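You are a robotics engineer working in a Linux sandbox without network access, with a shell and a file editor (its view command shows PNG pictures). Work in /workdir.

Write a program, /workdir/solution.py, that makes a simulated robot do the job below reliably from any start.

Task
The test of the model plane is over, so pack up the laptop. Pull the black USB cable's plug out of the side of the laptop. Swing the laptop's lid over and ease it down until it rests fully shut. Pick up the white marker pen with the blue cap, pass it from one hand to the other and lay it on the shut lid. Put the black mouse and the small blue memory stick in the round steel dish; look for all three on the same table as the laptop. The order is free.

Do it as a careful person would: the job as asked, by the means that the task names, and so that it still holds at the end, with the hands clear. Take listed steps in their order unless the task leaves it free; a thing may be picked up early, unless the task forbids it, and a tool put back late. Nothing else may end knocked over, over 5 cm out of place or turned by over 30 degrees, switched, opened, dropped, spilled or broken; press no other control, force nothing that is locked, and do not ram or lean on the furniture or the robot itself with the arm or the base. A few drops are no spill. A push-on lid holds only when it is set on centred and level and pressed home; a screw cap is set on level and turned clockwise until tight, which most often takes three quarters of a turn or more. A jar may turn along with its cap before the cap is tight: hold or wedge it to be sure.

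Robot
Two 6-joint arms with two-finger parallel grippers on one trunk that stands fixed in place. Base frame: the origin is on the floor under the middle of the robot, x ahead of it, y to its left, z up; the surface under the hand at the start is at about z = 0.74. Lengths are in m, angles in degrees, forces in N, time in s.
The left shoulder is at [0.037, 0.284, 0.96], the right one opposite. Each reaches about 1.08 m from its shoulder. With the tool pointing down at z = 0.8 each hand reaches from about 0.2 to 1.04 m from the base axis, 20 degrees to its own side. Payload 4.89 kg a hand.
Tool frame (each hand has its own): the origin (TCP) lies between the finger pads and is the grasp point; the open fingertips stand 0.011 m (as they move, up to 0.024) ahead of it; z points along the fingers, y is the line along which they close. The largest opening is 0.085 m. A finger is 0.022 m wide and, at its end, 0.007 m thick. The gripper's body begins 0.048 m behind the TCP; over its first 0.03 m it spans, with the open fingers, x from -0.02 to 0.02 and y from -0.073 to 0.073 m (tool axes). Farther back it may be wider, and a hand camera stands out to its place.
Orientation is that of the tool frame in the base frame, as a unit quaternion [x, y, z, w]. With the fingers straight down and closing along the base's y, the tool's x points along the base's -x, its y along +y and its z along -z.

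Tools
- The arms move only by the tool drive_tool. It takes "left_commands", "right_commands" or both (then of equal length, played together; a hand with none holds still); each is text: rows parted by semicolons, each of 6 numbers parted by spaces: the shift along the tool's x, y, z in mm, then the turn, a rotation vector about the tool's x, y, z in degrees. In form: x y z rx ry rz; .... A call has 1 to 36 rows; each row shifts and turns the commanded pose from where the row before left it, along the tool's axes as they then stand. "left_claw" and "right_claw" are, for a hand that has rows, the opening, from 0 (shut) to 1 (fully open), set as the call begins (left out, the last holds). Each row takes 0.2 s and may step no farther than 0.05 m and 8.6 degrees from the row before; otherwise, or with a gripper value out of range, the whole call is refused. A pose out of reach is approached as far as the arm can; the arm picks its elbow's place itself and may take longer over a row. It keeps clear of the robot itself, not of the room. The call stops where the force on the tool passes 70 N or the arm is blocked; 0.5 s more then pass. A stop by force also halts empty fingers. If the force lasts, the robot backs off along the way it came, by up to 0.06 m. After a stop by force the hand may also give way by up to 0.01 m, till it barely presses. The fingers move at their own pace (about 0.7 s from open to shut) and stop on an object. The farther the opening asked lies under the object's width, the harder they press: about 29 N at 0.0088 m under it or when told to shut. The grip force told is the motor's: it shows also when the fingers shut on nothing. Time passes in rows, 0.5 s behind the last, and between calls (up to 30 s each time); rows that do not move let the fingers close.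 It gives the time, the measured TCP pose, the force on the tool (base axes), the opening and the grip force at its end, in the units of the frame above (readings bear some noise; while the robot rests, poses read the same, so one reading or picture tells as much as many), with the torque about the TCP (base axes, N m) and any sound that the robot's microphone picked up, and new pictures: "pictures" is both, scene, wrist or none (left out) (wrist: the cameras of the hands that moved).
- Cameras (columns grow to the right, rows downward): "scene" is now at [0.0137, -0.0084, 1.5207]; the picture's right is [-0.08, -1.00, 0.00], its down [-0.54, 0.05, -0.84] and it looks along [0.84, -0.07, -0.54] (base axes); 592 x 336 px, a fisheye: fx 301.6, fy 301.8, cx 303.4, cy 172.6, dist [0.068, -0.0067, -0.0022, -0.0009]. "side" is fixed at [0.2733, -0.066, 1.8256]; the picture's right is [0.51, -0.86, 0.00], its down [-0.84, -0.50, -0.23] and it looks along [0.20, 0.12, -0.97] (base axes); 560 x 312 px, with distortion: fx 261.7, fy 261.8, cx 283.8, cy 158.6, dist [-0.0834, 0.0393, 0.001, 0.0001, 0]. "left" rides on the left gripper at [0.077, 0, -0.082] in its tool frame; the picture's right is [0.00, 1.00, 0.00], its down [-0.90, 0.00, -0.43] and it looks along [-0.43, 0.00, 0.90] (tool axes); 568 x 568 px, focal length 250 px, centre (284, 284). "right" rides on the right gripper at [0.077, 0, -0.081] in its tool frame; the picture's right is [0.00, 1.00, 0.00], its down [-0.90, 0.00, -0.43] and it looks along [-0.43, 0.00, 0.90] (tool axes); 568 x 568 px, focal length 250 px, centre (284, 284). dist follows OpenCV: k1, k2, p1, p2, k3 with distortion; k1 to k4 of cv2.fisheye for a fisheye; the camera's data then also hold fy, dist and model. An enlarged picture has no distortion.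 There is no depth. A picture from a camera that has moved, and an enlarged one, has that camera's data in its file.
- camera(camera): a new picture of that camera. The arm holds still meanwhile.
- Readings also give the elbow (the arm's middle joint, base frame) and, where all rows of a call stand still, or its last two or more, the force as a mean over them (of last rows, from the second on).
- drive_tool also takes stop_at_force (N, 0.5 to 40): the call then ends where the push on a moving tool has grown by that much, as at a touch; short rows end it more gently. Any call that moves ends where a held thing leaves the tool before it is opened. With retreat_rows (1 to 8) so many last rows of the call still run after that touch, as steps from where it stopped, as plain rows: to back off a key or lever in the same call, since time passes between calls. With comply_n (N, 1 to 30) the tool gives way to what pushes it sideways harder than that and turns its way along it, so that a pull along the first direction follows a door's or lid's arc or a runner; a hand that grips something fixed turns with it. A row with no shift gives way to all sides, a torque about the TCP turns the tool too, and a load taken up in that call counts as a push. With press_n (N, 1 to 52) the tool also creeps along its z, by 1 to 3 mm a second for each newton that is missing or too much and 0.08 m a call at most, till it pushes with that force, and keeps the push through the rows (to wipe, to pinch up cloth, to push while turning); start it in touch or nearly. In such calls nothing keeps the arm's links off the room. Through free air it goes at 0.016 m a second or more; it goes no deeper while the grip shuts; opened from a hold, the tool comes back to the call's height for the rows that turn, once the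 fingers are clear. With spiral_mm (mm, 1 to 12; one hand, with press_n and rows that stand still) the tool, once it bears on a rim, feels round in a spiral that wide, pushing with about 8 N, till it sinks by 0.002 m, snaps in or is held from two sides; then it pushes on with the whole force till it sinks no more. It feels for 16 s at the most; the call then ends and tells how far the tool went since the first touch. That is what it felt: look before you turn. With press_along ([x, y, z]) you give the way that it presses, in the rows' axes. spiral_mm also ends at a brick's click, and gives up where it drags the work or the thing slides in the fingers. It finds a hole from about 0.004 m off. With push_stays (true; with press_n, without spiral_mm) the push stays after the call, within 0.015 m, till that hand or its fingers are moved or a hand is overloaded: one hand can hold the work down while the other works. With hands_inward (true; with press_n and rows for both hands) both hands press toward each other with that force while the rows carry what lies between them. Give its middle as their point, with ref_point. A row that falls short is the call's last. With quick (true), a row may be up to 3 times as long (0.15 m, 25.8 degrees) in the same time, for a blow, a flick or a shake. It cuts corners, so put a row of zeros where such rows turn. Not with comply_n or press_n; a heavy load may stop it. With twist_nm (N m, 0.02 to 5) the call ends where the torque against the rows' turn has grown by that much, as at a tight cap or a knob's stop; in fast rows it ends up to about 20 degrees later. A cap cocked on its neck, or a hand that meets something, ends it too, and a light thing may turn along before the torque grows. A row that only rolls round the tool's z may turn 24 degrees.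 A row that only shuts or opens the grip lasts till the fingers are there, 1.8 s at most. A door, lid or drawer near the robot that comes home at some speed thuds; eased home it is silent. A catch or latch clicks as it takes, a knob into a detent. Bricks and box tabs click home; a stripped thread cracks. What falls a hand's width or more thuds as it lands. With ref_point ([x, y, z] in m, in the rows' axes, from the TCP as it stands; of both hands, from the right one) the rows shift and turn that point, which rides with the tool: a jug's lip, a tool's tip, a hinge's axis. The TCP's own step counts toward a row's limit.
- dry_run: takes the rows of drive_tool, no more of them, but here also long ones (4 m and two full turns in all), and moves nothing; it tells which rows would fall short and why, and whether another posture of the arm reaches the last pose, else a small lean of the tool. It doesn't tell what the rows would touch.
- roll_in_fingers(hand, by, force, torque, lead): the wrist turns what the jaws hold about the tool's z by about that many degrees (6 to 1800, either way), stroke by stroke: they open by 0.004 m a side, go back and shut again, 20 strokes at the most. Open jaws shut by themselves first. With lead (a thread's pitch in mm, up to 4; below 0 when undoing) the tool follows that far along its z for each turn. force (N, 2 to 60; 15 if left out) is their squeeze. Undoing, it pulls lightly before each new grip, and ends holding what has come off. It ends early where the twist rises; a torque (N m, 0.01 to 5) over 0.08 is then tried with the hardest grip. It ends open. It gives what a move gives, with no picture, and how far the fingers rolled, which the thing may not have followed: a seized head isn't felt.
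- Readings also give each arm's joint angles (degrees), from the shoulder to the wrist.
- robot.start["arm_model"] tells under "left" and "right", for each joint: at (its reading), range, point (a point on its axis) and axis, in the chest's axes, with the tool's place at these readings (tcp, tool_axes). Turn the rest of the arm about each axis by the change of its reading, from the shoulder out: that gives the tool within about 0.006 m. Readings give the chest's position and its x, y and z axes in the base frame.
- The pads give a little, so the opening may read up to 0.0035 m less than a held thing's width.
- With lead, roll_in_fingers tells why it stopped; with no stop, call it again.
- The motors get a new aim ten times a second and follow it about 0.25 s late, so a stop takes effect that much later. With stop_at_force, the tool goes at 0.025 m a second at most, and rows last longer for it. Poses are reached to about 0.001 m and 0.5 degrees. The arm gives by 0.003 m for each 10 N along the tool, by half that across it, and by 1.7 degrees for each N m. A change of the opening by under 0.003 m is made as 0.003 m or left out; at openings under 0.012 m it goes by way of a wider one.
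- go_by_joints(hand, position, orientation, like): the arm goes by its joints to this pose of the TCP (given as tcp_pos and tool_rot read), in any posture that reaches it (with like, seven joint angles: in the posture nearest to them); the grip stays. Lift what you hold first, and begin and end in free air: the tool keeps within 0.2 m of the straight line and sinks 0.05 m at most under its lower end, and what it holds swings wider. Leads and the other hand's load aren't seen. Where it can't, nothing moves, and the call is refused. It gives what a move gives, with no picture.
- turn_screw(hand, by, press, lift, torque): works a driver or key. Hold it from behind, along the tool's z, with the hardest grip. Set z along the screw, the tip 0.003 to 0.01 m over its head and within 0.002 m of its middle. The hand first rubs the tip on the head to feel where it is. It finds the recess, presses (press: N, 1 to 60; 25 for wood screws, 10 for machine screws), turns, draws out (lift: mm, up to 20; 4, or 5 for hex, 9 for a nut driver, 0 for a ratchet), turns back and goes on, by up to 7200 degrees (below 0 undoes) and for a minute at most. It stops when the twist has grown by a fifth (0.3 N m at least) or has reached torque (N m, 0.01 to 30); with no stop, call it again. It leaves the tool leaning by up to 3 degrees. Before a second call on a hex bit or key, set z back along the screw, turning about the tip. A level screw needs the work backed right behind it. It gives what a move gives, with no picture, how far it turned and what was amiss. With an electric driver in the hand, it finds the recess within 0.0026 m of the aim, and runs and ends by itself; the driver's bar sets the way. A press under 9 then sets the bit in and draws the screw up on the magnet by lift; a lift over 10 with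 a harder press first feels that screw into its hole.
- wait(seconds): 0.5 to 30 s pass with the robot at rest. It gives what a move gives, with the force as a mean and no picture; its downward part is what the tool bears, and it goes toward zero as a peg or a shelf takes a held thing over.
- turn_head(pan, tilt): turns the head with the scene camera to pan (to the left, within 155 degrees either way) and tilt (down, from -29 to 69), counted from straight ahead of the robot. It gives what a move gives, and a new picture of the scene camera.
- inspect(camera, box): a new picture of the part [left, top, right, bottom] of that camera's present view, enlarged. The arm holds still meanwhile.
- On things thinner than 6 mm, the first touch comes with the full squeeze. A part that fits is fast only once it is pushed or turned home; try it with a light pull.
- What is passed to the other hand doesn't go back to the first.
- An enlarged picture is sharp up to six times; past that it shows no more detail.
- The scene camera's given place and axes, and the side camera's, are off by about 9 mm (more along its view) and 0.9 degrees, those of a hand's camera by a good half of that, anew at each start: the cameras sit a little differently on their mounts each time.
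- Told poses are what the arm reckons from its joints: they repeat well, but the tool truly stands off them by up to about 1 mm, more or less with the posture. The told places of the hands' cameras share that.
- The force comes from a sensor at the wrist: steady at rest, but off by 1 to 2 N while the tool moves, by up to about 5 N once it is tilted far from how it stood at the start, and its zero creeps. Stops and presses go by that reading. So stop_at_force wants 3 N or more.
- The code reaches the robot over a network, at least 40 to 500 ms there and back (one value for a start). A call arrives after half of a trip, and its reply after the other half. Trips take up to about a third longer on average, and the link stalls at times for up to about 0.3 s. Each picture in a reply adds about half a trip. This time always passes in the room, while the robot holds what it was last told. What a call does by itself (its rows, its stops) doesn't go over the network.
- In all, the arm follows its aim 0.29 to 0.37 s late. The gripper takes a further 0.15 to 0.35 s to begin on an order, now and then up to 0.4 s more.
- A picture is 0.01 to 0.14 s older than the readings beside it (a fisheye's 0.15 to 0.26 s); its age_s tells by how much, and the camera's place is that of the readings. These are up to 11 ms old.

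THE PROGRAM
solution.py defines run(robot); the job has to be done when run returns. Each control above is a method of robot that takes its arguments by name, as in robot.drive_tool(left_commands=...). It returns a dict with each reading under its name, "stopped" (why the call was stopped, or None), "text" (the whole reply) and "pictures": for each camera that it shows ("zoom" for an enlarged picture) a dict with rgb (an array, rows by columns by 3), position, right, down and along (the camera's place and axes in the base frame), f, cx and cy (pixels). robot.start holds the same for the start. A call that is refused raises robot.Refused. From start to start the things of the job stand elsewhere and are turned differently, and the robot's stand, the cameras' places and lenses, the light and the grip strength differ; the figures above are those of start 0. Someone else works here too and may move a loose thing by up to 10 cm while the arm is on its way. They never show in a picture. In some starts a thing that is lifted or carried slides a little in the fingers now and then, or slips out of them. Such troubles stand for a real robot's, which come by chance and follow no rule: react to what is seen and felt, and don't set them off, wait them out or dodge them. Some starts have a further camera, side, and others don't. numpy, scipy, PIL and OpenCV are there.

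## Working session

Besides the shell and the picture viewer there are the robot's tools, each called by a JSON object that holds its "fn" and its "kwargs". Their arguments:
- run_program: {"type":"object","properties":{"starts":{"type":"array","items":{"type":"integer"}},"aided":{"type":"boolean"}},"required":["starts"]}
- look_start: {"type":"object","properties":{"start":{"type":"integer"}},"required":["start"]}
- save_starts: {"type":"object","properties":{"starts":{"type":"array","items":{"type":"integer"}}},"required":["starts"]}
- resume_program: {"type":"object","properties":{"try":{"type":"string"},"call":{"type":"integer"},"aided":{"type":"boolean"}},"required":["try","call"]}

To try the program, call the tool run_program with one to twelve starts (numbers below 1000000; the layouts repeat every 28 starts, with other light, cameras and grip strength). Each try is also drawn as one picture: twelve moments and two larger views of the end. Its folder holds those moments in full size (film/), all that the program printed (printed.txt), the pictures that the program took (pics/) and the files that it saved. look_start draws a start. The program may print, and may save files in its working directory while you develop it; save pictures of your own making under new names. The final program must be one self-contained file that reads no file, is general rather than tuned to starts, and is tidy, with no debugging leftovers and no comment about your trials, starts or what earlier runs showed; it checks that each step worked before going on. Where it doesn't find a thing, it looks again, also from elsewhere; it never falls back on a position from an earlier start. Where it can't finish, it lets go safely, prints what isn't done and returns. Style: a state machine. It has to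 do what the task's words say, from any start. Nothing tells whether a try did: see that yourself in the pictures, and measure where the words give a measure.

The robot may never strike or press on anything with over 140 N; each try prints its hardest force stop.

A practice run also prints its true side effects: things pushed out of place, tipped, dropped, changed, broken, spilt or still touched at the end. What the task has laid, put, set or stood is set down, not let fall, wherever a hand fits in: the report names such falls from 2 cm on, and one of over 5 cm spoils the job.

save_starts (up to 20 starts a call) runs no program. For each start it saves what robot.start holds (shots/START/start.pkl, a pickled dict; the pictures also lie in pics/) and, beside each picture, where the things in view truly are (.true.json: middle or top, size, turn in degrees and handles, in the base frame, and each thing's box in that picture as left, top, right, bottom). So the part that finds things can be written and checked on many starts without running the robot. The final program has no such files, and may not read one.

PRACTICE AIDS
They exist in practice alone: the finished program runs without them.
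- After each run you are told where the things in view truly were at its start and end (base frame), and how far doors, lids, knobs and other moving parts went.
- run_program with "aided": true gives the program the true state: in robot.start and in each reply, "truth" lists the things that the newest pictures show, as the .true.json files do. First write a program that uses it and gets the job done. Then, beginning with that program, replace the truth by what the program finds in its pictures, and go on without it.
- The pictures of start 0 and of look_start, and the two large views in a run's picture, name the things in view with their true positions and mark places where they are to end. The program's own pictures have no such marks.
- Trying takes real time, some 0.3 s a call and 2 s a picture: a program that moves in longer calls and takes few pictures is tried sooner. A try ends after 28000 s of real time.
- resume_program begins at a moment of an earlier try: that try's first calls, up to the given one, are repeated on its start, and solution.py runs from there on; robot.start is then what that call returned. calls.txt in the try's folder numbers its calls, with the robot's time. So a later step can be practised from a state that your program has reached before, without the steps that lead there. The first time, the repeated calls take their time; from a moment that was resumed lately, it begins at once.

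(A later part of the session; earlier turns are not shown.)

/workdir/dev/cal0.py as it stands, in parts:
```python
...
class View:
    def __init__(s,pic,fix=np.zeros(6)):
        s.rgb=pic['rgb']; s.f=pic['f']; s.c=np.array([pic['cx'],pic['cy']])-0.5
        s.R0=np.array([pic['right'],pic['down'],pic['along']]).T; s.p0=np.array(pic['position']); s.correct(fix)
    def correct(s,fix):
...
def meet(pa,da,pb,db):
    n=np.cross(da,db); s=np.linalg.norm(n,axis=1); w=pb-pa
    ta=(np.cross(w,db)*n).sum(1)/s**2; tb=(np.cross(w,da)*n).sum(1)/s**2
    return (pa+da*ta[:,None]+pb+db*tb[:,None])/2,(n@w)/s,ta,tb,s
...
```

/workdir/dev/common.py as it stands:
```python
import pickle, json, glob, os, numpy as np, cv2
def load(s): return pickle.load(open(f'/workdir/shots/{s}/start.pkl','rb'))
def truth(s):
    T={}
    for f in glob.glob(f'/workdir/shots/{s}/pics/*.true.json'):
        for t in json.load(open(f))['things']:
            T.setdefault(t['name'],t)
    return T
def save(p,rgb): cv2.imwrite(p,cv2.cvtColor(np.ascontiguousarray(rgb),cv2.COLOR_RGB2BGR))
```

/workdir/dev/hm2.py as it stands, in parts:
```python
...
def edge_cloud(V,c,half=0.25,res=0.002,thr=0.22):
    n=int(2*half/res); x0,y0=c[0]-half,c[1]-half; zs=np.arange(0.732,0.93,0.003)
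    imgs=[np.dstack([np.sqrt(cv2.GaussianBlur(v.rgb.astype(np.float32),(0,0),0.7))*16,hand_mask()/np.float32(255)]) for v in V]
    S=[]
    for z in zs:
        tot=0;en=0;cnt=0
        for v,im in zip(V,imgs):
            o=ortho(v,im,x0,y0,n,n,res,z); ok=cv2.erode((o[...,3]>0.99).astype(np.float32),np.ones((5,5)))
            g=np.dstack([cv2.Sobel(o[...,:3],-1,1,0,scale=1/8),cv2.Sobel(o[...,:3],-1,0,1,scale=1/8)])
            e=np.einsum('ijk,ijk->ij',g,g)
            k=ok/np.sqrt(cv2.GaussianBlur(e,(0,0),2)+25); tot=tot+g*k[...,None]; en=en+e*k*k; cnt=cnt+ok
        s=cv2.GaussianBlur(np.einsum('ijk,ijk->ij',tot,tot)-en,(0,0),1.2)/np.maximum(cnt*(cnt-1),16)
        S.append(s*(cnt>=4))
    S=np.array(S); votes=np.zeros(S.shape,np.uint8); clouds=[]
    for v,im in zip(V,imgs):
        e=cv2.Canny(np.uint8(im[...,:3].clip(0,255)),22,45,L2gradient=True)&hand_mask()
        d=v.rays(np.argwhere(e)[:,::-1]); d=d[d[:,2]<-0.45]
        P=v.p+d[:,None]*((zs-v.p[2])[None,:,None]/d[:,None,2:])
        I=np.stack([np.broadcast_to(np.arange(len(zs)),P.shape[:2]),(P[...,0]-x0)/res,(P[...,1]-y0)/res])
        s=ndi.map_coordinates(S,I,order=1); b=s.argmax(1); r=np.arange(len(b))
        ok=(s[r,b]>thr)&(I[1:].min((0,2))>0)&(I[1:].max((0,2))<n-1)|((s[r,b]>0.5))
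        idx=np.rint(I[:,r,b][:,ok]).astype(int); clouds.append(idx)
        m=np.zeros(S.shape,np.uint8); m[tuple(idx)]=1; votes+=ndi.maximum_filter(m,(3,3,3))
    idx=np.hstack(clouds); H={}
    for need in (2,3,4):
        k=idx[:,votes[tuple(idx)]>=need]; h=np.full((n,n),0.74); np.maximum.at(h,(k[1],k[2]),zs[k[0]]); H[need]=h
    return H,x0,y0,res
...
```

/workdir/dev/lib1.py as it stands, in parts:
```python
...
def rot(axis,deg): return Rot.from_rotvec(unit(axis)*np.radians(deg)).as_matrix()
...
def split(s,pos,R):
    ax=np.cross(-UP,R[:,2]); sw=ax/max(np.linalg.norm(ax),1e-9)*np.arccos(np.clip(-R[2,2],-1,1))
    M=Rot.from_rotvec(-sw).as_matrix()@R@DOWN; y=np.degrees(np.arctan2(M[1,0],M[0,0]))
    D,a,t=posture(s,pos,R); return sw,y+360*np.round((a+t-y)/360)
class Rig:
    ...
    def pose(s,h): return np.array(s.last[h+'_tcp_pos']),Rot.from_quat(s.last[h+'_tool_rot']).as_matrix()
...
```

View /workdir/dev/v/e1.png

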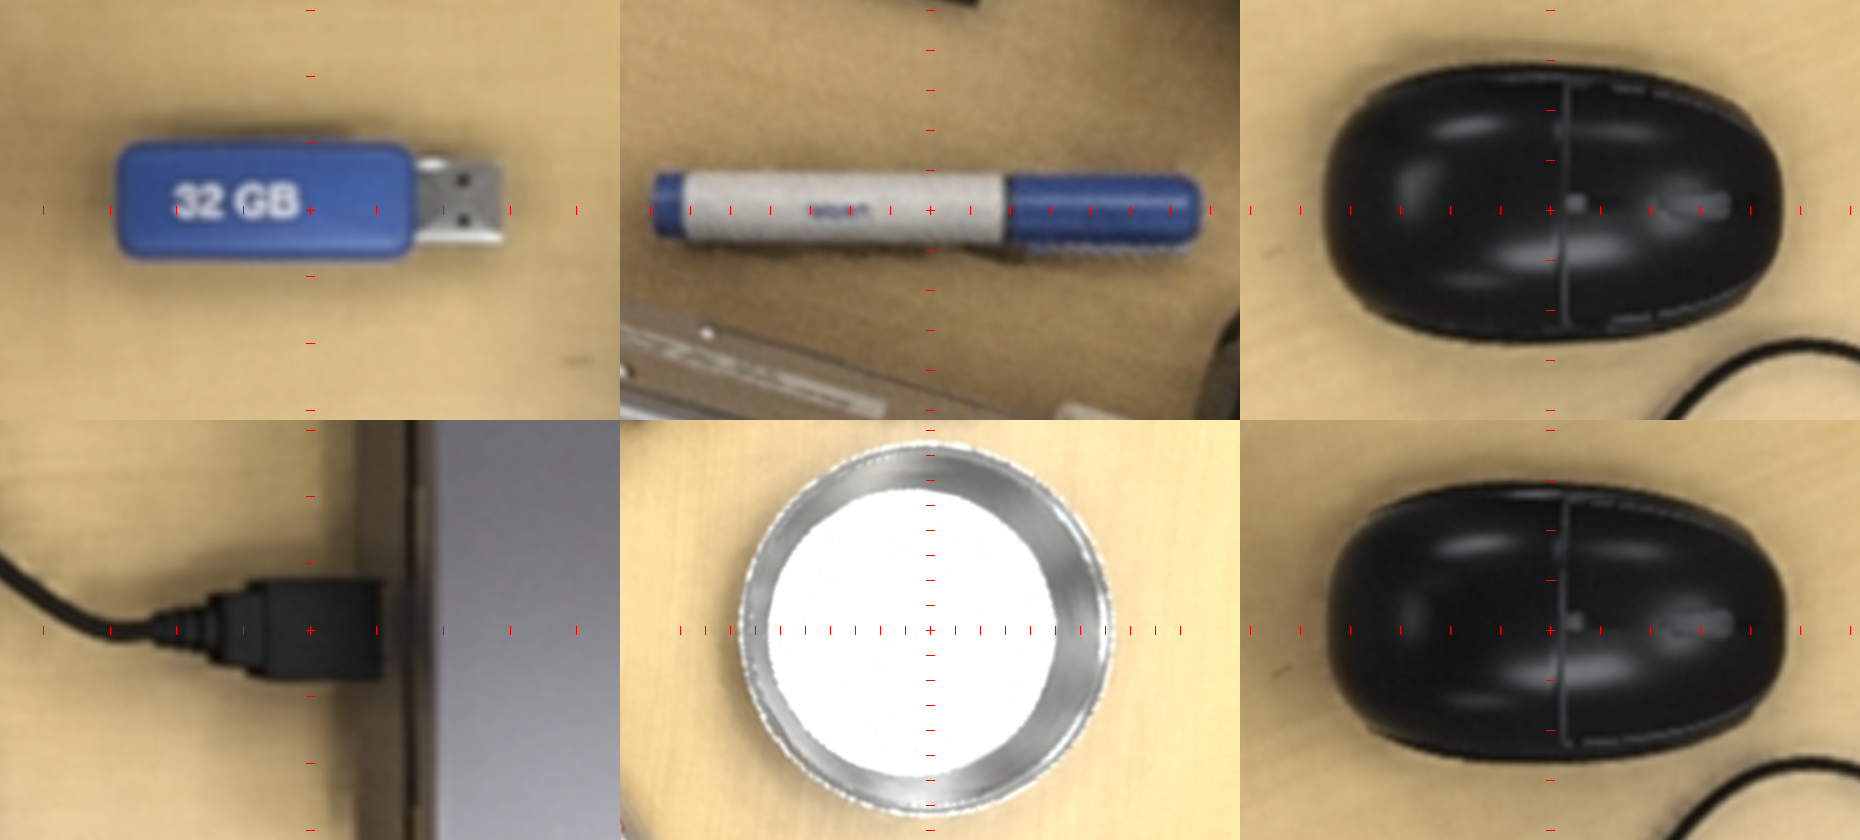

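```bash
cd /workdir/dev; cat > p1_geometry.py <<'E'
"""Pack up the laptop: shut the lid, stow stick and mouse in the dish, unplug, pass the marker onto the lid.

Everything is found with the hand cameras. Before a pick, the hand takes a ring of pictures; these calibrate
its camera and give a height map of the surroundings, against which the grasp and the way out are planned.
Lengths are in metres and angles in degrees, in the robot's base frame unless said otherwise.
"""

import itertools
from collections import Counter, namedtuple

import cv2
import numpy as np
from scipy import ndimage
from scipy.optimize import least_squares
from scipy.spatial.transform import Rotation

TABLE = 0.74
LID_TOP = TABLE + 0.0225
DISH_FLOOR = TABLE + 0.014
DISH_RIM = TABLE + 0.042
DISH_ROOM = 0.061                       # radius of the dish's floor
LAPTOP_HALF = (0.11, 0.16)              # front to back, side to side
HINGE = np.array([0.107, 0.0, 0.018])   # from the table under the laptop's middle, in its axes
LID_LENGTH = 0.215
PLUG_LENGTH = 0.02                      # of the body by which it is held

FULL_OPENING = 0.085
CAMERA = np.array([0.077, 0.0, -0.082])
FREE_HEIGHT = TABLE + 0.22              # above this, a hand clears all but the open lid
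UP = np.array([0.0, 0.0, 1.0])
POINTING_DOWN = np.diag([-1.0, 1.0, -1.0])


class Setback(Exception):
    """A step did not work out; its chore is taken up afresh."""


# ---------------------------------------------------------------- geometry

class Pose:
    """A place and an orientation."""

    def __init__(self, pos, rot):
        self.pos, self.rot = np.asarray(pos, float), np.asarray(rot, float)

    def __matmul__(self, other):
        return Pose(self.apply(other.pos), self.rot @ other.rot)

    def apply(self, points):
        return np.asarray(points) @ self.rot.T + self.pos

    def inverse(self):
        return Pose(-self.pos @ self.rot, self.rot.T)

    def shifted(self, shift):
        return Pose(self.pos + shift, self.rot)

    def at_height(self, z):
        return Pose([self.pos[0], self.pos[1], z], self.rot)


def unit(vector):
    return vector / max(np.linalg.norm(vector), 1e-9)


def turn(axis, angle):
    return Rotation.from_rotvec(np.radians(angle) * np.asarray(axis, float)).as_matrix()


def heading(yaw):
    return np.array([np.cos(np.radians(yaw)), np.sin(np.radians(yaw)), 0.0])


def bearing(vector):
    return np.degrees(np.arctan2(vector[1], vector[0]))


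def apart(a, b):
    """Distance as seen from above."""
    return np.hypot(a[0] - b[0], a[1] - b[1])


def tool_axes(yaw=0.0, pitch=0.0, roll=0.0):
    """Fingers down; pitch points them along the heading, away from the camera, and roll to its left."""
    return Rotation.from_euler("ZXY", [yaw, roll, -pitch], degrees=True).as_matrix() @ POINTING_DOWN


def swing(direction):
    """The rotation vector that takes straight down into this direction."""
    return unit(np.cross(-UP, direction)) * np.arccos(np.clip(-unit(direction)[2], -1, 1))


def ramp(value, low, high):
    return np.clip((value - low) / (high - low), 0, 1)


# ---------------------------------------------------------------- the gripper's shape

def tip_lead(opening):
    """How far the fingertips stand ahead of the TCP."""
    return np.sqrt(0.0575 ** 2 - (opening / 2 - 0.0057) ** 2) - 0.033


def bar(start, end, radius, half_breadth):
    """Balls (x, y, z, radius) that fill a link between two (y, z) points."""
    along = np.linspace(start, end, int(np.hypot(*np.subtract(end, start)) / radius) + 2)
    across = np.linspace(radius - half_breadth, half_breadth - radius, int(2 * half_breadth / radius) - 1)
    return [(x, y, z, radius) for x in across for y, z in along]


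def gripper_parts(opening):
    """Pads, linkage, body and camera, each as balls in the tool frame."""
    gap, tip, share = opening / 2, tip_lead(opening), opening / FULL_OPENING
    knuckle, elbow = (gap + 0.0255, tip - 0.051), (0.055 + 0.011 * share - 0.004 * share ** 2, -0.0635 - 0.024 * share)
    pad = np.array(bar((gap + 0.004, tip - 0.004), (gap + 0.004, tip - 0.036), 0.004, 0.011))
    links = np.array(bar((gap + 0.008, tip - 0.028), knuckle, 0.006, 0.0135)
                     + bar(knuckle, elbow, 0.006, 0.0135)
                     + bar(elbow, (0.031, -0.0835), 0.006, 0.0135)
                     + bar((gap + 0.0075, tip - 0.0445), (0.013, -0.0775), 0.006, 0.0195))
    body = [(0, y, -0.09, 0.028) for y in (-0.016, 0, 0.016)] + [(0, 0, z, 0.04) for z in np.arange(-0.11, -0.2, -0.015)]
    camera = [(0.045, 0, -0.1, 0.02), (0.062, 0, -0.098, 0.02), (0.08, 0, -0.092, 0.024)]
    mirror = [1, -1, 1, 1]
    return [np.vstack([pad, pad * mirror]), np.vstack([links, links * mirror]), np.array(body), np.array(camera)]


def placed(balls, pose):
    return np.column_stack([pose.apply(balls[:, :3]), balls[:, 3]])


E
cat > p2_vision.py <<'E'
# ---------------------------------------------------------------- pictures

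class Picture:
    """A hand camera's picture, with its colours sorted and the robot's own parts masked."""

    def __init__(self, data, mount, in_the_way):
        self.rgb, self.focal = data["rgb"], data["f"]
        self.centre = np.array([data["cx"], data["cy"]]) - 0.5
        self.told = Pose(data["position"], np.column_stack([data["right"], data["down"], data["along"]]))
        self.remount(np.zeros(6) if mount is None else mount)
        self.clear = self.mask(in_the_way, 18 if mount is None else 5)
        self.colours = self.sort_colours()

    def remount(self, mount):
        """Correct the told place by a shift and a rotation vector in the camera's axes."""
        self.pose = self.told @ Pose(mount[:3], Rotation.from_rotvec(mount[3:]).as_matrix())

    def project(self, points):
        local = (points - self.pose.pos) @ self.pose.rot
        return self.focal * local[..., :2] / np.maximum(local[..., 2:], 1e-3) + self.centre

    def rays(self, pixels):
        rays = np.column_stack([(pixels - self.centre) / self.focal, np.ones(len(pixels))]) @ self.pose.rot.T
        return rays / np.linalg.norm(rays, axis=1, keepdims=True)

    def mask(self, balls, margin):
        clear = np.full(self.rgb.shape[:2], 255, np.uint8)
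        clear[int(0.82 * len(clear)):] = 0
        offsets = balls[:, :3] - self.pose.pos
        for pixel, offset, radius in zip(self.project(balls[:, :3]), offsets, balls[:, 3]):
            depth = offset @ self.pose.rot[:, 2]
            if depth > 2 * radius:
                size = self.focal * radius * np.linalg.norm(offset) / depth ** 2 + margin
                cv2.circle(clear, tuple(int(v) for v in pixel), int(size), 0, -1)
        return clear

    def sort_colours(self):
        """For each kind of surface, how much each pixel looks like it; the table's wood is the yardstick."""
        red, green, blue = cv2.split(cv2.GaussianBlur(self.rgb.astype(np.float32), (0, 0), 0.6) + 5)
        warmth = np.log(red / blue)
        table = (self.clear > 0) & (warmth > 0.18) & (green > 0.74 * red) & (green < 1.02 * red) & (green > 70)
        table_warmth, table_light = (np.median(warmth[table]), np.median(green[table])) if table.any() else (0.45, 175)
        light, warm = green / table_light, warmth / table_warmth
        dark = ramp(light, 0.42, 0.26)
        wood = ramp(warm, 0.35, 0.75) * ramp(np.abs(np.log(red / green) - 0.15), 0.35, 0.22) * (1 - dark)
        greenish = (green - red) / np.maximum(blue - red, 1)
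        bluish = ramp(-warmth, 0.1, 0.5) * ramp(np.abs(greenish - 0.28), 0.3, 0.18) * ramp(blue / table_light, 0.25, 0.4)
        spread = np.log(np.maximum.reduce([red, green, blue]) / np.minimum.reduce([red, green, blue]))
        grey = ramp(spread, 0.5, 0.3) * ramp(warm, 0.75, 0.35) * (1 - dark)
        kinds = {"dark": dark, "wood": wood, "blue": bluish, "grey": grey, "white": grey * ramp(light, 0.5, 0.8),
                 "ground": np.minimum(wood + grey, 1)}
        kinds.update({"not " + name: 1 - amount for name, amount in kinds.items()})
        seen = self.clear / np.float32(255)
        return {name: np.dstack([amount * seen, seen]).astype(np.float32) for name, amount in kinds.items()}

    def sample(self, kind, points):
        """The amount of this kind of surface at rows of points, and whether they are in view."""
        return cv2.remap(self.colours[kind], self.project(points).astype(np.float32), None, cv2.INTER_LINEAR)


def corner_features(picture):
    doubled = cv2.resize(cv2.cvtColor(picture.rgb, cv2.COLOR_RGB2GRAY), None, fx=2, fy=2, interpolation=cv2.INTER_CUBIC)
    sift = cv2.SIFT_create(2500, contrastThreshold=0.02, enable_precise_upscale=True)
    corners, looks = sift.detectAndCompute(doubled, cv2.resize(picture.clear, None, fx=2, fy=2))
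    if len(corners) < 2:
        raise Setback("a picture shows nothing")
    return np.array([corner.pt for corner in corners]) / 2 - 0.25, np.sqrt(looks / looks.sum(1, keepdims=True))


def cross_rays(first, first_pixels, second, second_pixels):
    """For matched pixels: the height at which their rays pass each other, and their miss in pixels."""
    a, b = first.rays(first_pixels), second.rays(second_pixels)
    normal, base = np.cross(a, b), second.pose.pos - first.pose.pos
    square = np.maximum((normal ** 2).sum(1), 1e-9)
    along_a, along_b = [(np.cross(base, other) * normal).sum(1) / square for other in (b, a)]
    miss = normal @ base / np.sqrt(square) / np.hypot(along_a, along_b) * first.focal
    return first.pose.pos[2] + along_a * a[:, 2], miss


def calibrate(pictures):
    """How the camera truly sits on its mount: the correction that makes the rays to matched features meet."""
    matches = []
    for (first, (pixels_a, looks_a)), (second, (pixels_b, looks_b)) in itertools.combinations(
            [(picture, corner_features(picture)) for picture in pictures], 2):
        unlike = np.sqrt(np.maximum(2 - 2 * looks_a @ looks_b.T, 0))
        partner, (best, next_best) = unlike.argmin(1), np.partition(unlike, 1, axis=1)[:, :2].T
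        sure = (best < 0.8 * next_best) & (unlike.argmin(0)[partner] == np.arange(len(partner)))
        a, b = pixels_a[sure], pixels_b[partner[sure]]
        height, miss = cross_rays(first, a, second, b)
        fair = (np.abs(miss) < 14) & (height > TABLE - 0.06) & (height < FREE_HEIGHT)
        matches.append((first, a[fair], second, b[fair]))

    def misses(mount):
        for picture in pictures:
            picture.remount(mount)
        return np.concatenate([cross_rays(*match)[1] for match in matches] + [mount[:3] * 60, mount[3:] * 30])

    mount = np.zeros(6)
    for tolerance in (2.0, 0.4):
        mount = least_squares(misses, mount, loss="cauchy", f_scale=tolerance, x_scale=0.005).x
    if (np.abs(misses(mount)) < 1).sum() < 150:
        raise Setback("too few features to calibrate the camera")
    return mount


# ---------------------------------------------------------------- finding things by their looks

class Sighting(Pose):
    """Where a shape was seen: on its support under its middle, turned by yaw."""

    def __init__(self, place, score):
        super().__init__(place[:3], turn(UP, place[3]))
        self.yaw, self.score = place[3], score


def region(inside, step, height, reach=0.2):
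    """Grid points at a height, for which inside(x, y) holds."""
    line = (np.arange(-round(reach / step), round(reach / step)) + 0.5) * step
    x, y = np.meshgrid(line, line)
    keep = inside(x, y)
    return np.column_stack([x[keep], y[keep], np.full(keep.sum(), height)])


def box(back, front, half_width):
    """How far (x, y) lies outside a rectangle."""
    return lambda x, y: np.maximum(np.maximum(back - x, x - front), np.abs(y) - half_width)


def band(outside, low, high, step, height):
    return region(lambda x, y: (outside(x, y) > low) & (outside(x, y) <= high), step, height)


class Shape:
    """A thing's looks, as parts (kind of surface, weight, points); the first part's middle seeds the search."""

    def __init__(self, parts, grid, yaws, least):
        self.parts, self.grid, self.yaws, self.least = parts, grid, np.array(yaws, float), least
        self.radius = max(np.hypot(*points[:, :2].T).max() for _, _, points in parts)
        shuffle = np.random.default_rng(0).permutation
        self.sketch = [(kind, weight, shuffle(points)[:40]) for kind, weight, points in parts]

    @staticmethod
    def spread(points, places, frame):
        """The points for each of the places (x, y, z, yaw), which are given in the frame."""
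        cos, sin = (f(np.radians(places[:, 3:])) for f in (np.cos, np.sin))
        x, y, z = points.T
        return frame.apply(np.stack([cos * x - sin * y + places[:, :1], sin * x + cos * y + places[:, 1:2],
                                     z + places[:, 2:3]], -1))

    def scores(self, parts, pictures, places, frame):
        """How well all parts agree with the pictures; the worst pictures are left out, as it may be hidden there."""
        logs = np.zeros((len(pictures), len(places)))
        for kind, weight, points in parts:
            world = self.spread(points, places, frame)
            for row, picture in zip(logs, pictures):
                amount, seen = picture.sample(kind, world).sum(1).T
                row += weight * np.log(amount / np.maximum(seen, 0.35 * len(points)) + 0.05)
        each = np.exp(logs / sum(weight for _, weight, _ in parts)) - 0.05
        return np.sort(each, axis=0)[len(pictures) * 2 // 5:].mean(0)

    def seeds(self, pictures, around, reach, levels, yaws, frame):
        kind, _, points = self.parts[0]
        anchor = points.mean(0)
        spots = np.vstack([region(lambda x, y: np.hypot(x, y) < reach, self.grid, level + anchor[2], reach)
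                           for level in levels]) + [around[0], around[1], 0]
        votes = sum(picture.sample(kind, frame.apply(spots)[:, None])[:, 0, 0] for picture in pictures)
        spots = spots[votes > 0.3 * len(pictures)]
        return np.vstack([np.column_stack([spots - turn(UP, yaw) @ anchor, np.full(len(spots), yaw)]) for yaw in yaws])

    def refine(self, pictures, place, frame, free_height):
        steps = np.array([self.grid / 2, self.grid / 2, 0.003 * free_height,
                          np.degrees(self.grid / 2 / self.radius) * (len(self.yaws) > 1)])
        moves = np.unique(np.array(list(itertools.product((-1, 0, 1), repeat=4))) * steps, axis=0)
        for _ in range(30):
            scores = self.scores(self.parts, pictures, place + moves, frame)
            move = moves[scores.argmax()]
            place = place + move
            if not move.any():
                moves = moves / 2
                if moves[:, 0].max() < 0.0002:
                    break
        return Sighting(place, scores.max())

    def find_all(self, pictures, around, reach, levels=(TABLE,), yaws=None, frame=Pose(np.zeros(3), np.eye(3))):
        """The sightings within reach of a point, the best first. Several pictures also tell the support's height."""
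        places = self.seeds(pictures, around, reach, levels, self.yaws if yaws is None else yaws, frame)
        if not len(places):
            return []
        rough = np.concatenate([self.scores(self.sketch, pictures, lot, frame)
                                for lot in np.array_split(places, len(places) // 5000 + 1)])
        sightings = []
        while len(sightings) < 4 and rough.max() > 0.6 * self.least:
            place = places[rough.argmax()]
            sightings.append(self.refine(pictures, place, frame, len(pictures) > 2))
            alike = np.cos(np.radians(places[:, 3] - place[3])) > 0
            rough[alike & (apart(places.T, place) < 0.6 * self.radius)] = 0
        return sorted((s for s in sightings if s.score > self.least), key=lambda s: -s.score)

    def find(self, *where, **how):
        return next(iter(self.find_all(*where, **how)), None)


def stick_shape():
    body, z = box(-0.029, 0.016, 0.009), 0.005
    return Shape([("blue", 2, band(body, -1, 0, 0.0015, z)),
                  ("not blue", 2, band(body, 0, 0.007, 0.0015, z)),
                  ("not wood", 0.5, band(box(0.017, 0.028, 0.005), -1, 0, 0.0015, z))], 0.005, range(0, 360, 15), 0.66)


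def mouse_shape():
    def outline(x, y):
        return (np.abs(x / 0.046) ** 2.5 + np.abs(y / 0.028) ** 2.5) ** 0.4

    return Shape([("dark", 1, band(outline, 0, 1, 0.003, 0.014)),
                  ("dark", 1, band(outline, 0.75, 1, 0.002, 0.014)),
                  ("ground", 2, band(outline, 1, 1.25, 0.002, 0.014))], 0.008, range(0, 180, 15), 0.72)


def marker_shape():
    cap, barrel, end, z = box(0.019, 0.0675, 0.009), box(-0.06, 0.019, 0.008), box(-0.0675, -0.06, 0.008), 0.009

    def beside(x, y):
        return (np.abs(y) > 0.009) & (np.abs(y) < 0.016) & (barrel(x, 0) < 0)

    return Shape([("blue", 1, band(cap, -1, 0, 0.002, z)),
                  ("blue", 0.4, band(end, -1, 0, 0.0015, z)),
                  ("white", 1, band(barrel, -1, 0, 0.002, z)),
                  ("not blue", 1, band(lambda x, y: np.minimum(cap(x, y), end(x, y)), 0, 0.007, 0.002, z)),
                  ("not white", 0.3, region(beside, 0.002, z))], 0.005, range(0, 360, 5), 0.58)


def plug_shape():
    """The origin is the middle of its body; x points to the socket."""
    half, z = PLUG_LENGTH / 2, 0.009

    def beside(x, y):
        return (box(-half - 0.006, half - 0.002, 0.016)(x, y) < 0) & (np.abs(y) > np.where(x > -half, 0.008, 0.006))

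    return Shape([("dark", 2, band(box(-half, half, 0.008), -1, 0, 0.001, z)),
                  ("dark", 0.5, band(box(-half - 0.01, -half, 0.003), -1, 0, 0.001, z)),
                  ("not dark", 2, region(beside, 0.001, z))], 0.003, range(0, 360, 10), 0.7)


def dish_shape():
    z = DISH_RIM - TABLE
    return Shape([("not wood", 0.5, band(np.hypot, 0, 0.06, 0.008, z)),
                  ("not wood", 1, band(np.hypot, 0.064, 0.075, 0.003, z)),
                  ("grey", 0.5, band(np.hypot, 0.056, 0.074, 0.005, z)),
                  ("wood", 1.5, band(np.hypot, 0.075, 0.086, 0.003, z))], 0.008, [0], 0.68)


def laptop_shape(lid_angle):
    """The laptop with its lid shut (0), or open far enough to show its screen; x points to the hinge."""
    depth, width = LAPTOP_HALF
    outline = box(-depth, depth, width)
    z = 0.015 if lid_angle else LID_TOP - TABLE
    rim, surround = band(outline, -0.012, 0, 0.004, z), band(outline, 0, 0.012, 0.004, z)
    if not lid_angle:
        return Shape([("grey", 1, band(outline, -1, 0, 0.015, z)), ("grey", 1.5, rim),
                      ("not grey", 1.2, surround[surround[:, 0] > -depth]),
                      ("not grey", 0.3, surround[surround[:, 0] < -depth])], 0.014, range(-40, 41, 5), 0.7)
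    screen = box(-LID_LENGTH / 2, LID_LENGTH / 2, width)
    lid = Pose(HINGE, turn([0, 1, 0], lid_angle)) @ Pose([-LID_LENGTH / 2, 0, 0], np.eye(3))
    around_screen = band(screen, 0, 0.015, 0.005, 0)
    return Shape([("grey", 1, band(box(-depth, -0.02, width), -1, 0, 0.012, z)), ("grey", 1, rim),
                  ("not grey", 1, surround[surround[:, 0] < depth - 0.02]),
                  ("dark", 0.7, lid.apply(band(screen, -1, 0, 0.015, 0))),
                  ("dark", 0.7, lid.apply(band(screen, -0.015, 0, 0.005, 0))),
                  ("not dark", 1, lid.apply(around_screen))], 0.014, range(-40, 41, 5), 0.6)


STICK_SHAPE, MOUSE_SHAPE, MARKER_SHAPE = stick_shape(), mouse_shape(), marker_shape()
PLUG_SHAPE, DISH_SHAPE, SHUT_LAPTOP_SHAPE = plug_shape(), dish_shape(), laptop_shape(0)


def find_open_laptop(pictures, around, reach):
    """The open laptop and its lid's angle, or None."""
    shapes = {angle: laptop_shape(angle) for angle in range(90, 131, 5)}
    seen = [(shape.find(pictures, around, reach), angle) for angle, shape in shapes.items()]
    return max((pair for pair in seen if pair[0]), key=lambda pair: pair[0].score, default=None)


# ---------------------------------------------------------------- what stands in the way

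class HeightMap:
    """The heights of the edges around a point, from pictures taken all round it. All under an edge counts as solid."""

    CELL, CELLS = 0.002, 240
    LEVELS = np.arange(TABLE - 0.009, TABLE + 0.18, 0.003)
    WITNESSES = 4

    def __init__(self, pictures, middle):
        self.corner = np.array(middle[:2]) - self.CELL * self.CELLS / 2
        images = [np.dstack([16 * np.sqrt(cv2.GaussianBlur(picture.rgb.astype(np.float32), (0, 0), 0.7)),
                             picture.clear / np.float32(255)]) for picture in pictures]
        agreement = np.array([self.agreement(pictures, images, level) for level in self.LEVELS])
        edges = [self.edge_cells(picture, image, agreement) for picture, image in zip(pictures, images)]
        votes = np.zeros(agreement.shape, np.uint8)
        for cells in edges:
            marked = np.zeros_like(votes)
            marked[tuple(cells)] = 1
            votes += ndimage.maximum_filter(marked, 3)
        cells = np.hstack(edges)
        level, row, column = cells[:, votes[tuple(cells)] >= self.WITNESSES]
        self.heights = np.full((self.CELLS, self.CELLS), TABLE)
        np.maximum.at(self.heights, (row, column), self.LEVELS[level])
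        self.distances = None

    def agreement(self, pictures, images, level):
        """How alike the pictures' gradients are when all are laid onto the plane at this level."""
        total = own = count = 0
        for picture, image in zip(pictures, images):
            lens = np.array([[picture.focal, 0, picture.centre[0]], [0, picture.focal, picture.centre[1]], [0, 0, 1]])
            plane = np.column_stack([[0, self.CELL, 0], [self.CELL, 0, 0], [*self.corner, level] - picture.pose.pos])
            flat = cv2.warpPerspective(image, lens @ picture.pose.rot.T @ plane, (self.CELLS, self.CELLS),
                                       flags=cv2.INTER_LINEAR | cv2.WARP_INVERSE_MAP)
            seen = cv2.erode((flat[..., 3] > 0.99).astype(np.float32), np.ones((5, 5)))
            slope = np.dstack([cv2.Sobel(flat[..., :3], -1, *order, scale=1 / 8) for order in ((1, 0), (0, 1))])
            energy = np.einsum("ijk,ijk->ij", slope, slope)
            gain = seen / np.sqrt(cv2.GaussianBlur(energy, (0, 0), 2) + 25)
            total, own, count = total + slope * gain[..., None], own + energy * gain ** 2, count + seen
        shared = cv2.GaussianBlur(np.einsum("ijk,ijk->ij", total, total) - own, (0, 0), 1.2)
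        return shared / np.maximum(count * (count - 1), 16) * (count >= self.WITNESSES)

    def edge_cells(self, picture, image, agreement):
        """For each edge pixel, the cell (level, row, column) on its ray where the pictures agree best."""
        edges = cv2.Canny(np.uint8(image[..., :3].clip(0, 255)), 22, 45, L2gradient=True) & picture.clear
        rays = picture.rays(np.argwhere(edges)[:, ::-1])
        rays = rays[rays[:, 2] < -0.45]
        run = (self.LEVELS - picture.pose.pos[2]) / rays[:, 2:]
        track = np.array([np.broadcast_to(np.arange(len(self.LEVELS)), run.shape)]
                         + [(picture.pose.pos[k] + rays[:, k:k + 1] * run - self.corner[k]) / self.CELL for k in (0, 1)])
        along = ndimage.map_coordinates(agreement, track, order=1)
        level, best = along.argmax(1), along.max(1)
        wholly_inside = (track[1:].min((0, 2)) > 0) & (track[1:].max((0, 2)) < self.CELLS - 1)
        good = (best > np.where(wholly_inside, 0.2, 0.45)) & (level < len(self.LEVELS) - 3)
        return np.rint(track[:, np.flatnonzero(good), level[good]]).astype(int)

    def leave_out(self, pose, size):
        """Take out the thing that is to be picked up, and the mere marks on the table."""
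        spots = np.dstack([*np.indices(self.heights.shape) * self.CELL + self.corner[:, None, None], self.heights])
        local = np.abs(pose.inverse().apply(spots))
        self.heights[(local < [size[0] / 2 + 0.006, size[1] / 2 + 0.006, size[2] + 0.015]).all(-1)] = TABLE
        solid = (self.heights > TABLE + 0.004) & (self.heights >= TABLE + np.arange(130)[:, None, None] * self.CELL)
        self.distances = (ndimage.distance_transform_edt(~solid) * self.CELL).astype(np.float32)

    def room(self, centres, radii):
        """How far each ball stays from the nearest obstacle."""
        cells = np.rint((centres - [*self.corner, TABLE]) / self.CELL).astype(int)
        inside = ((cells[..., :2] >= 0) & (cells[..., :2] < self.CELLS)).all(-1) & (cells[..., 2] < len(self.distances))
        row, column, level = np.moveaxis(cells.clip(0, [self.CELLS - 1, self.CELLS - 1, len(self.distances) - 1]), -1, 0)
        return np.where(inside, self.distances[level, row, column] - radii, 1.0)

    def crowding(self, parts, poses, margin):
        """For each pose and part: by how much the part comes nearer to an obstacle than the margin."""
        rots, places = np.array([pose.rot for pose in poses]), np.array([pose.pos for pose in poses])
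        return np.column_stack([
            np.maximum(margin - self.room(balls[:, :3] @ rots.transpose(0, 2, 1) + places[:, None], balls[:, 3]).min(1), 0)
            for balls in parts])


E
cat > lib.py <<'E'
from common import *
import time,sys
exec(open('/workdir/dev/p1_geometry.py').read()+open('/workdir/dev/p2_vision.py').read())
def pic_of(s,mount=None):
    tcp=Pose(*s['tcp']); return Picture(s,mount,placed(np.vstack(gripper_parts(s['width'])[:2]),tcp))
def start_pic(d,h):
    tcp=Pose(d[h+'_tcp_pos'],Rotation.from_quat(d[h+'_tool_rot']).as_matrix())
    return Picture(d['pictures'][h],None,placed(np.vstack(gripper_parts(0.085)[:2]),tcp))
def show(H): return cv2.applyColorMap(np.uint8(np.clip((H-0.74)/0.16,0,1)*255),cv2.COLORMAP_TURBO)[...,::-1]
def err(s,t,sym=360,dyaw=0):
    if s is None: return '   MISSING   '
    return '%5.1f %5.1f z%.3f %4.0f s%.2f'%(*(1000*(s.pos[:2]-t['centre'][:2])),s.pos[2],(s.yaw+dyaw-t['yaw']+sym/2)%sym-sym/2,s.score)
E
cat > t4.py <<'E'
from lib import *
S=pickle.load(open('../runs/005_start8/shots.pkl','rb')); F=np.load('../runs/005_start8/fix_right.npy')
get=lambda t,i=0:[s for s in S if s['tag']==t][i]
ims=[]
for p in [pic_of(get('plugheld'),F),pic_of(get('wireless mouse over'),F),pic_of(get('dish'),F),start_pic(load(10),'left')]:
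    im=np.uint8((p.rgb/255)**0.5*255); c,_=cv2.findContours(p.clear,cv2.RETR_LIST,cv2.CHAIN_APPROX_NONE); cv2.drawContours(im,c,-1,(255,0,0))
    k=lambda n:p.colours[n][...,0][...,None]
    cl=np.uint8(np.clip(k('wood')*[200,160,0]+k('blue')*[0,0,255]+k('dark')*[120,0,0]+k('grey')*[0,110,0]+k('white')*[255,145,255],0,255))
    ims.append(np.vstack([im,cl]))
save('v/e1.png',cv2.resize(np.hstack(ims),None,fx=0.8,fy=0.8,interpolation=cv2.INTER_AREA))
E
python3 t4.py
```

```text
(no output)
```

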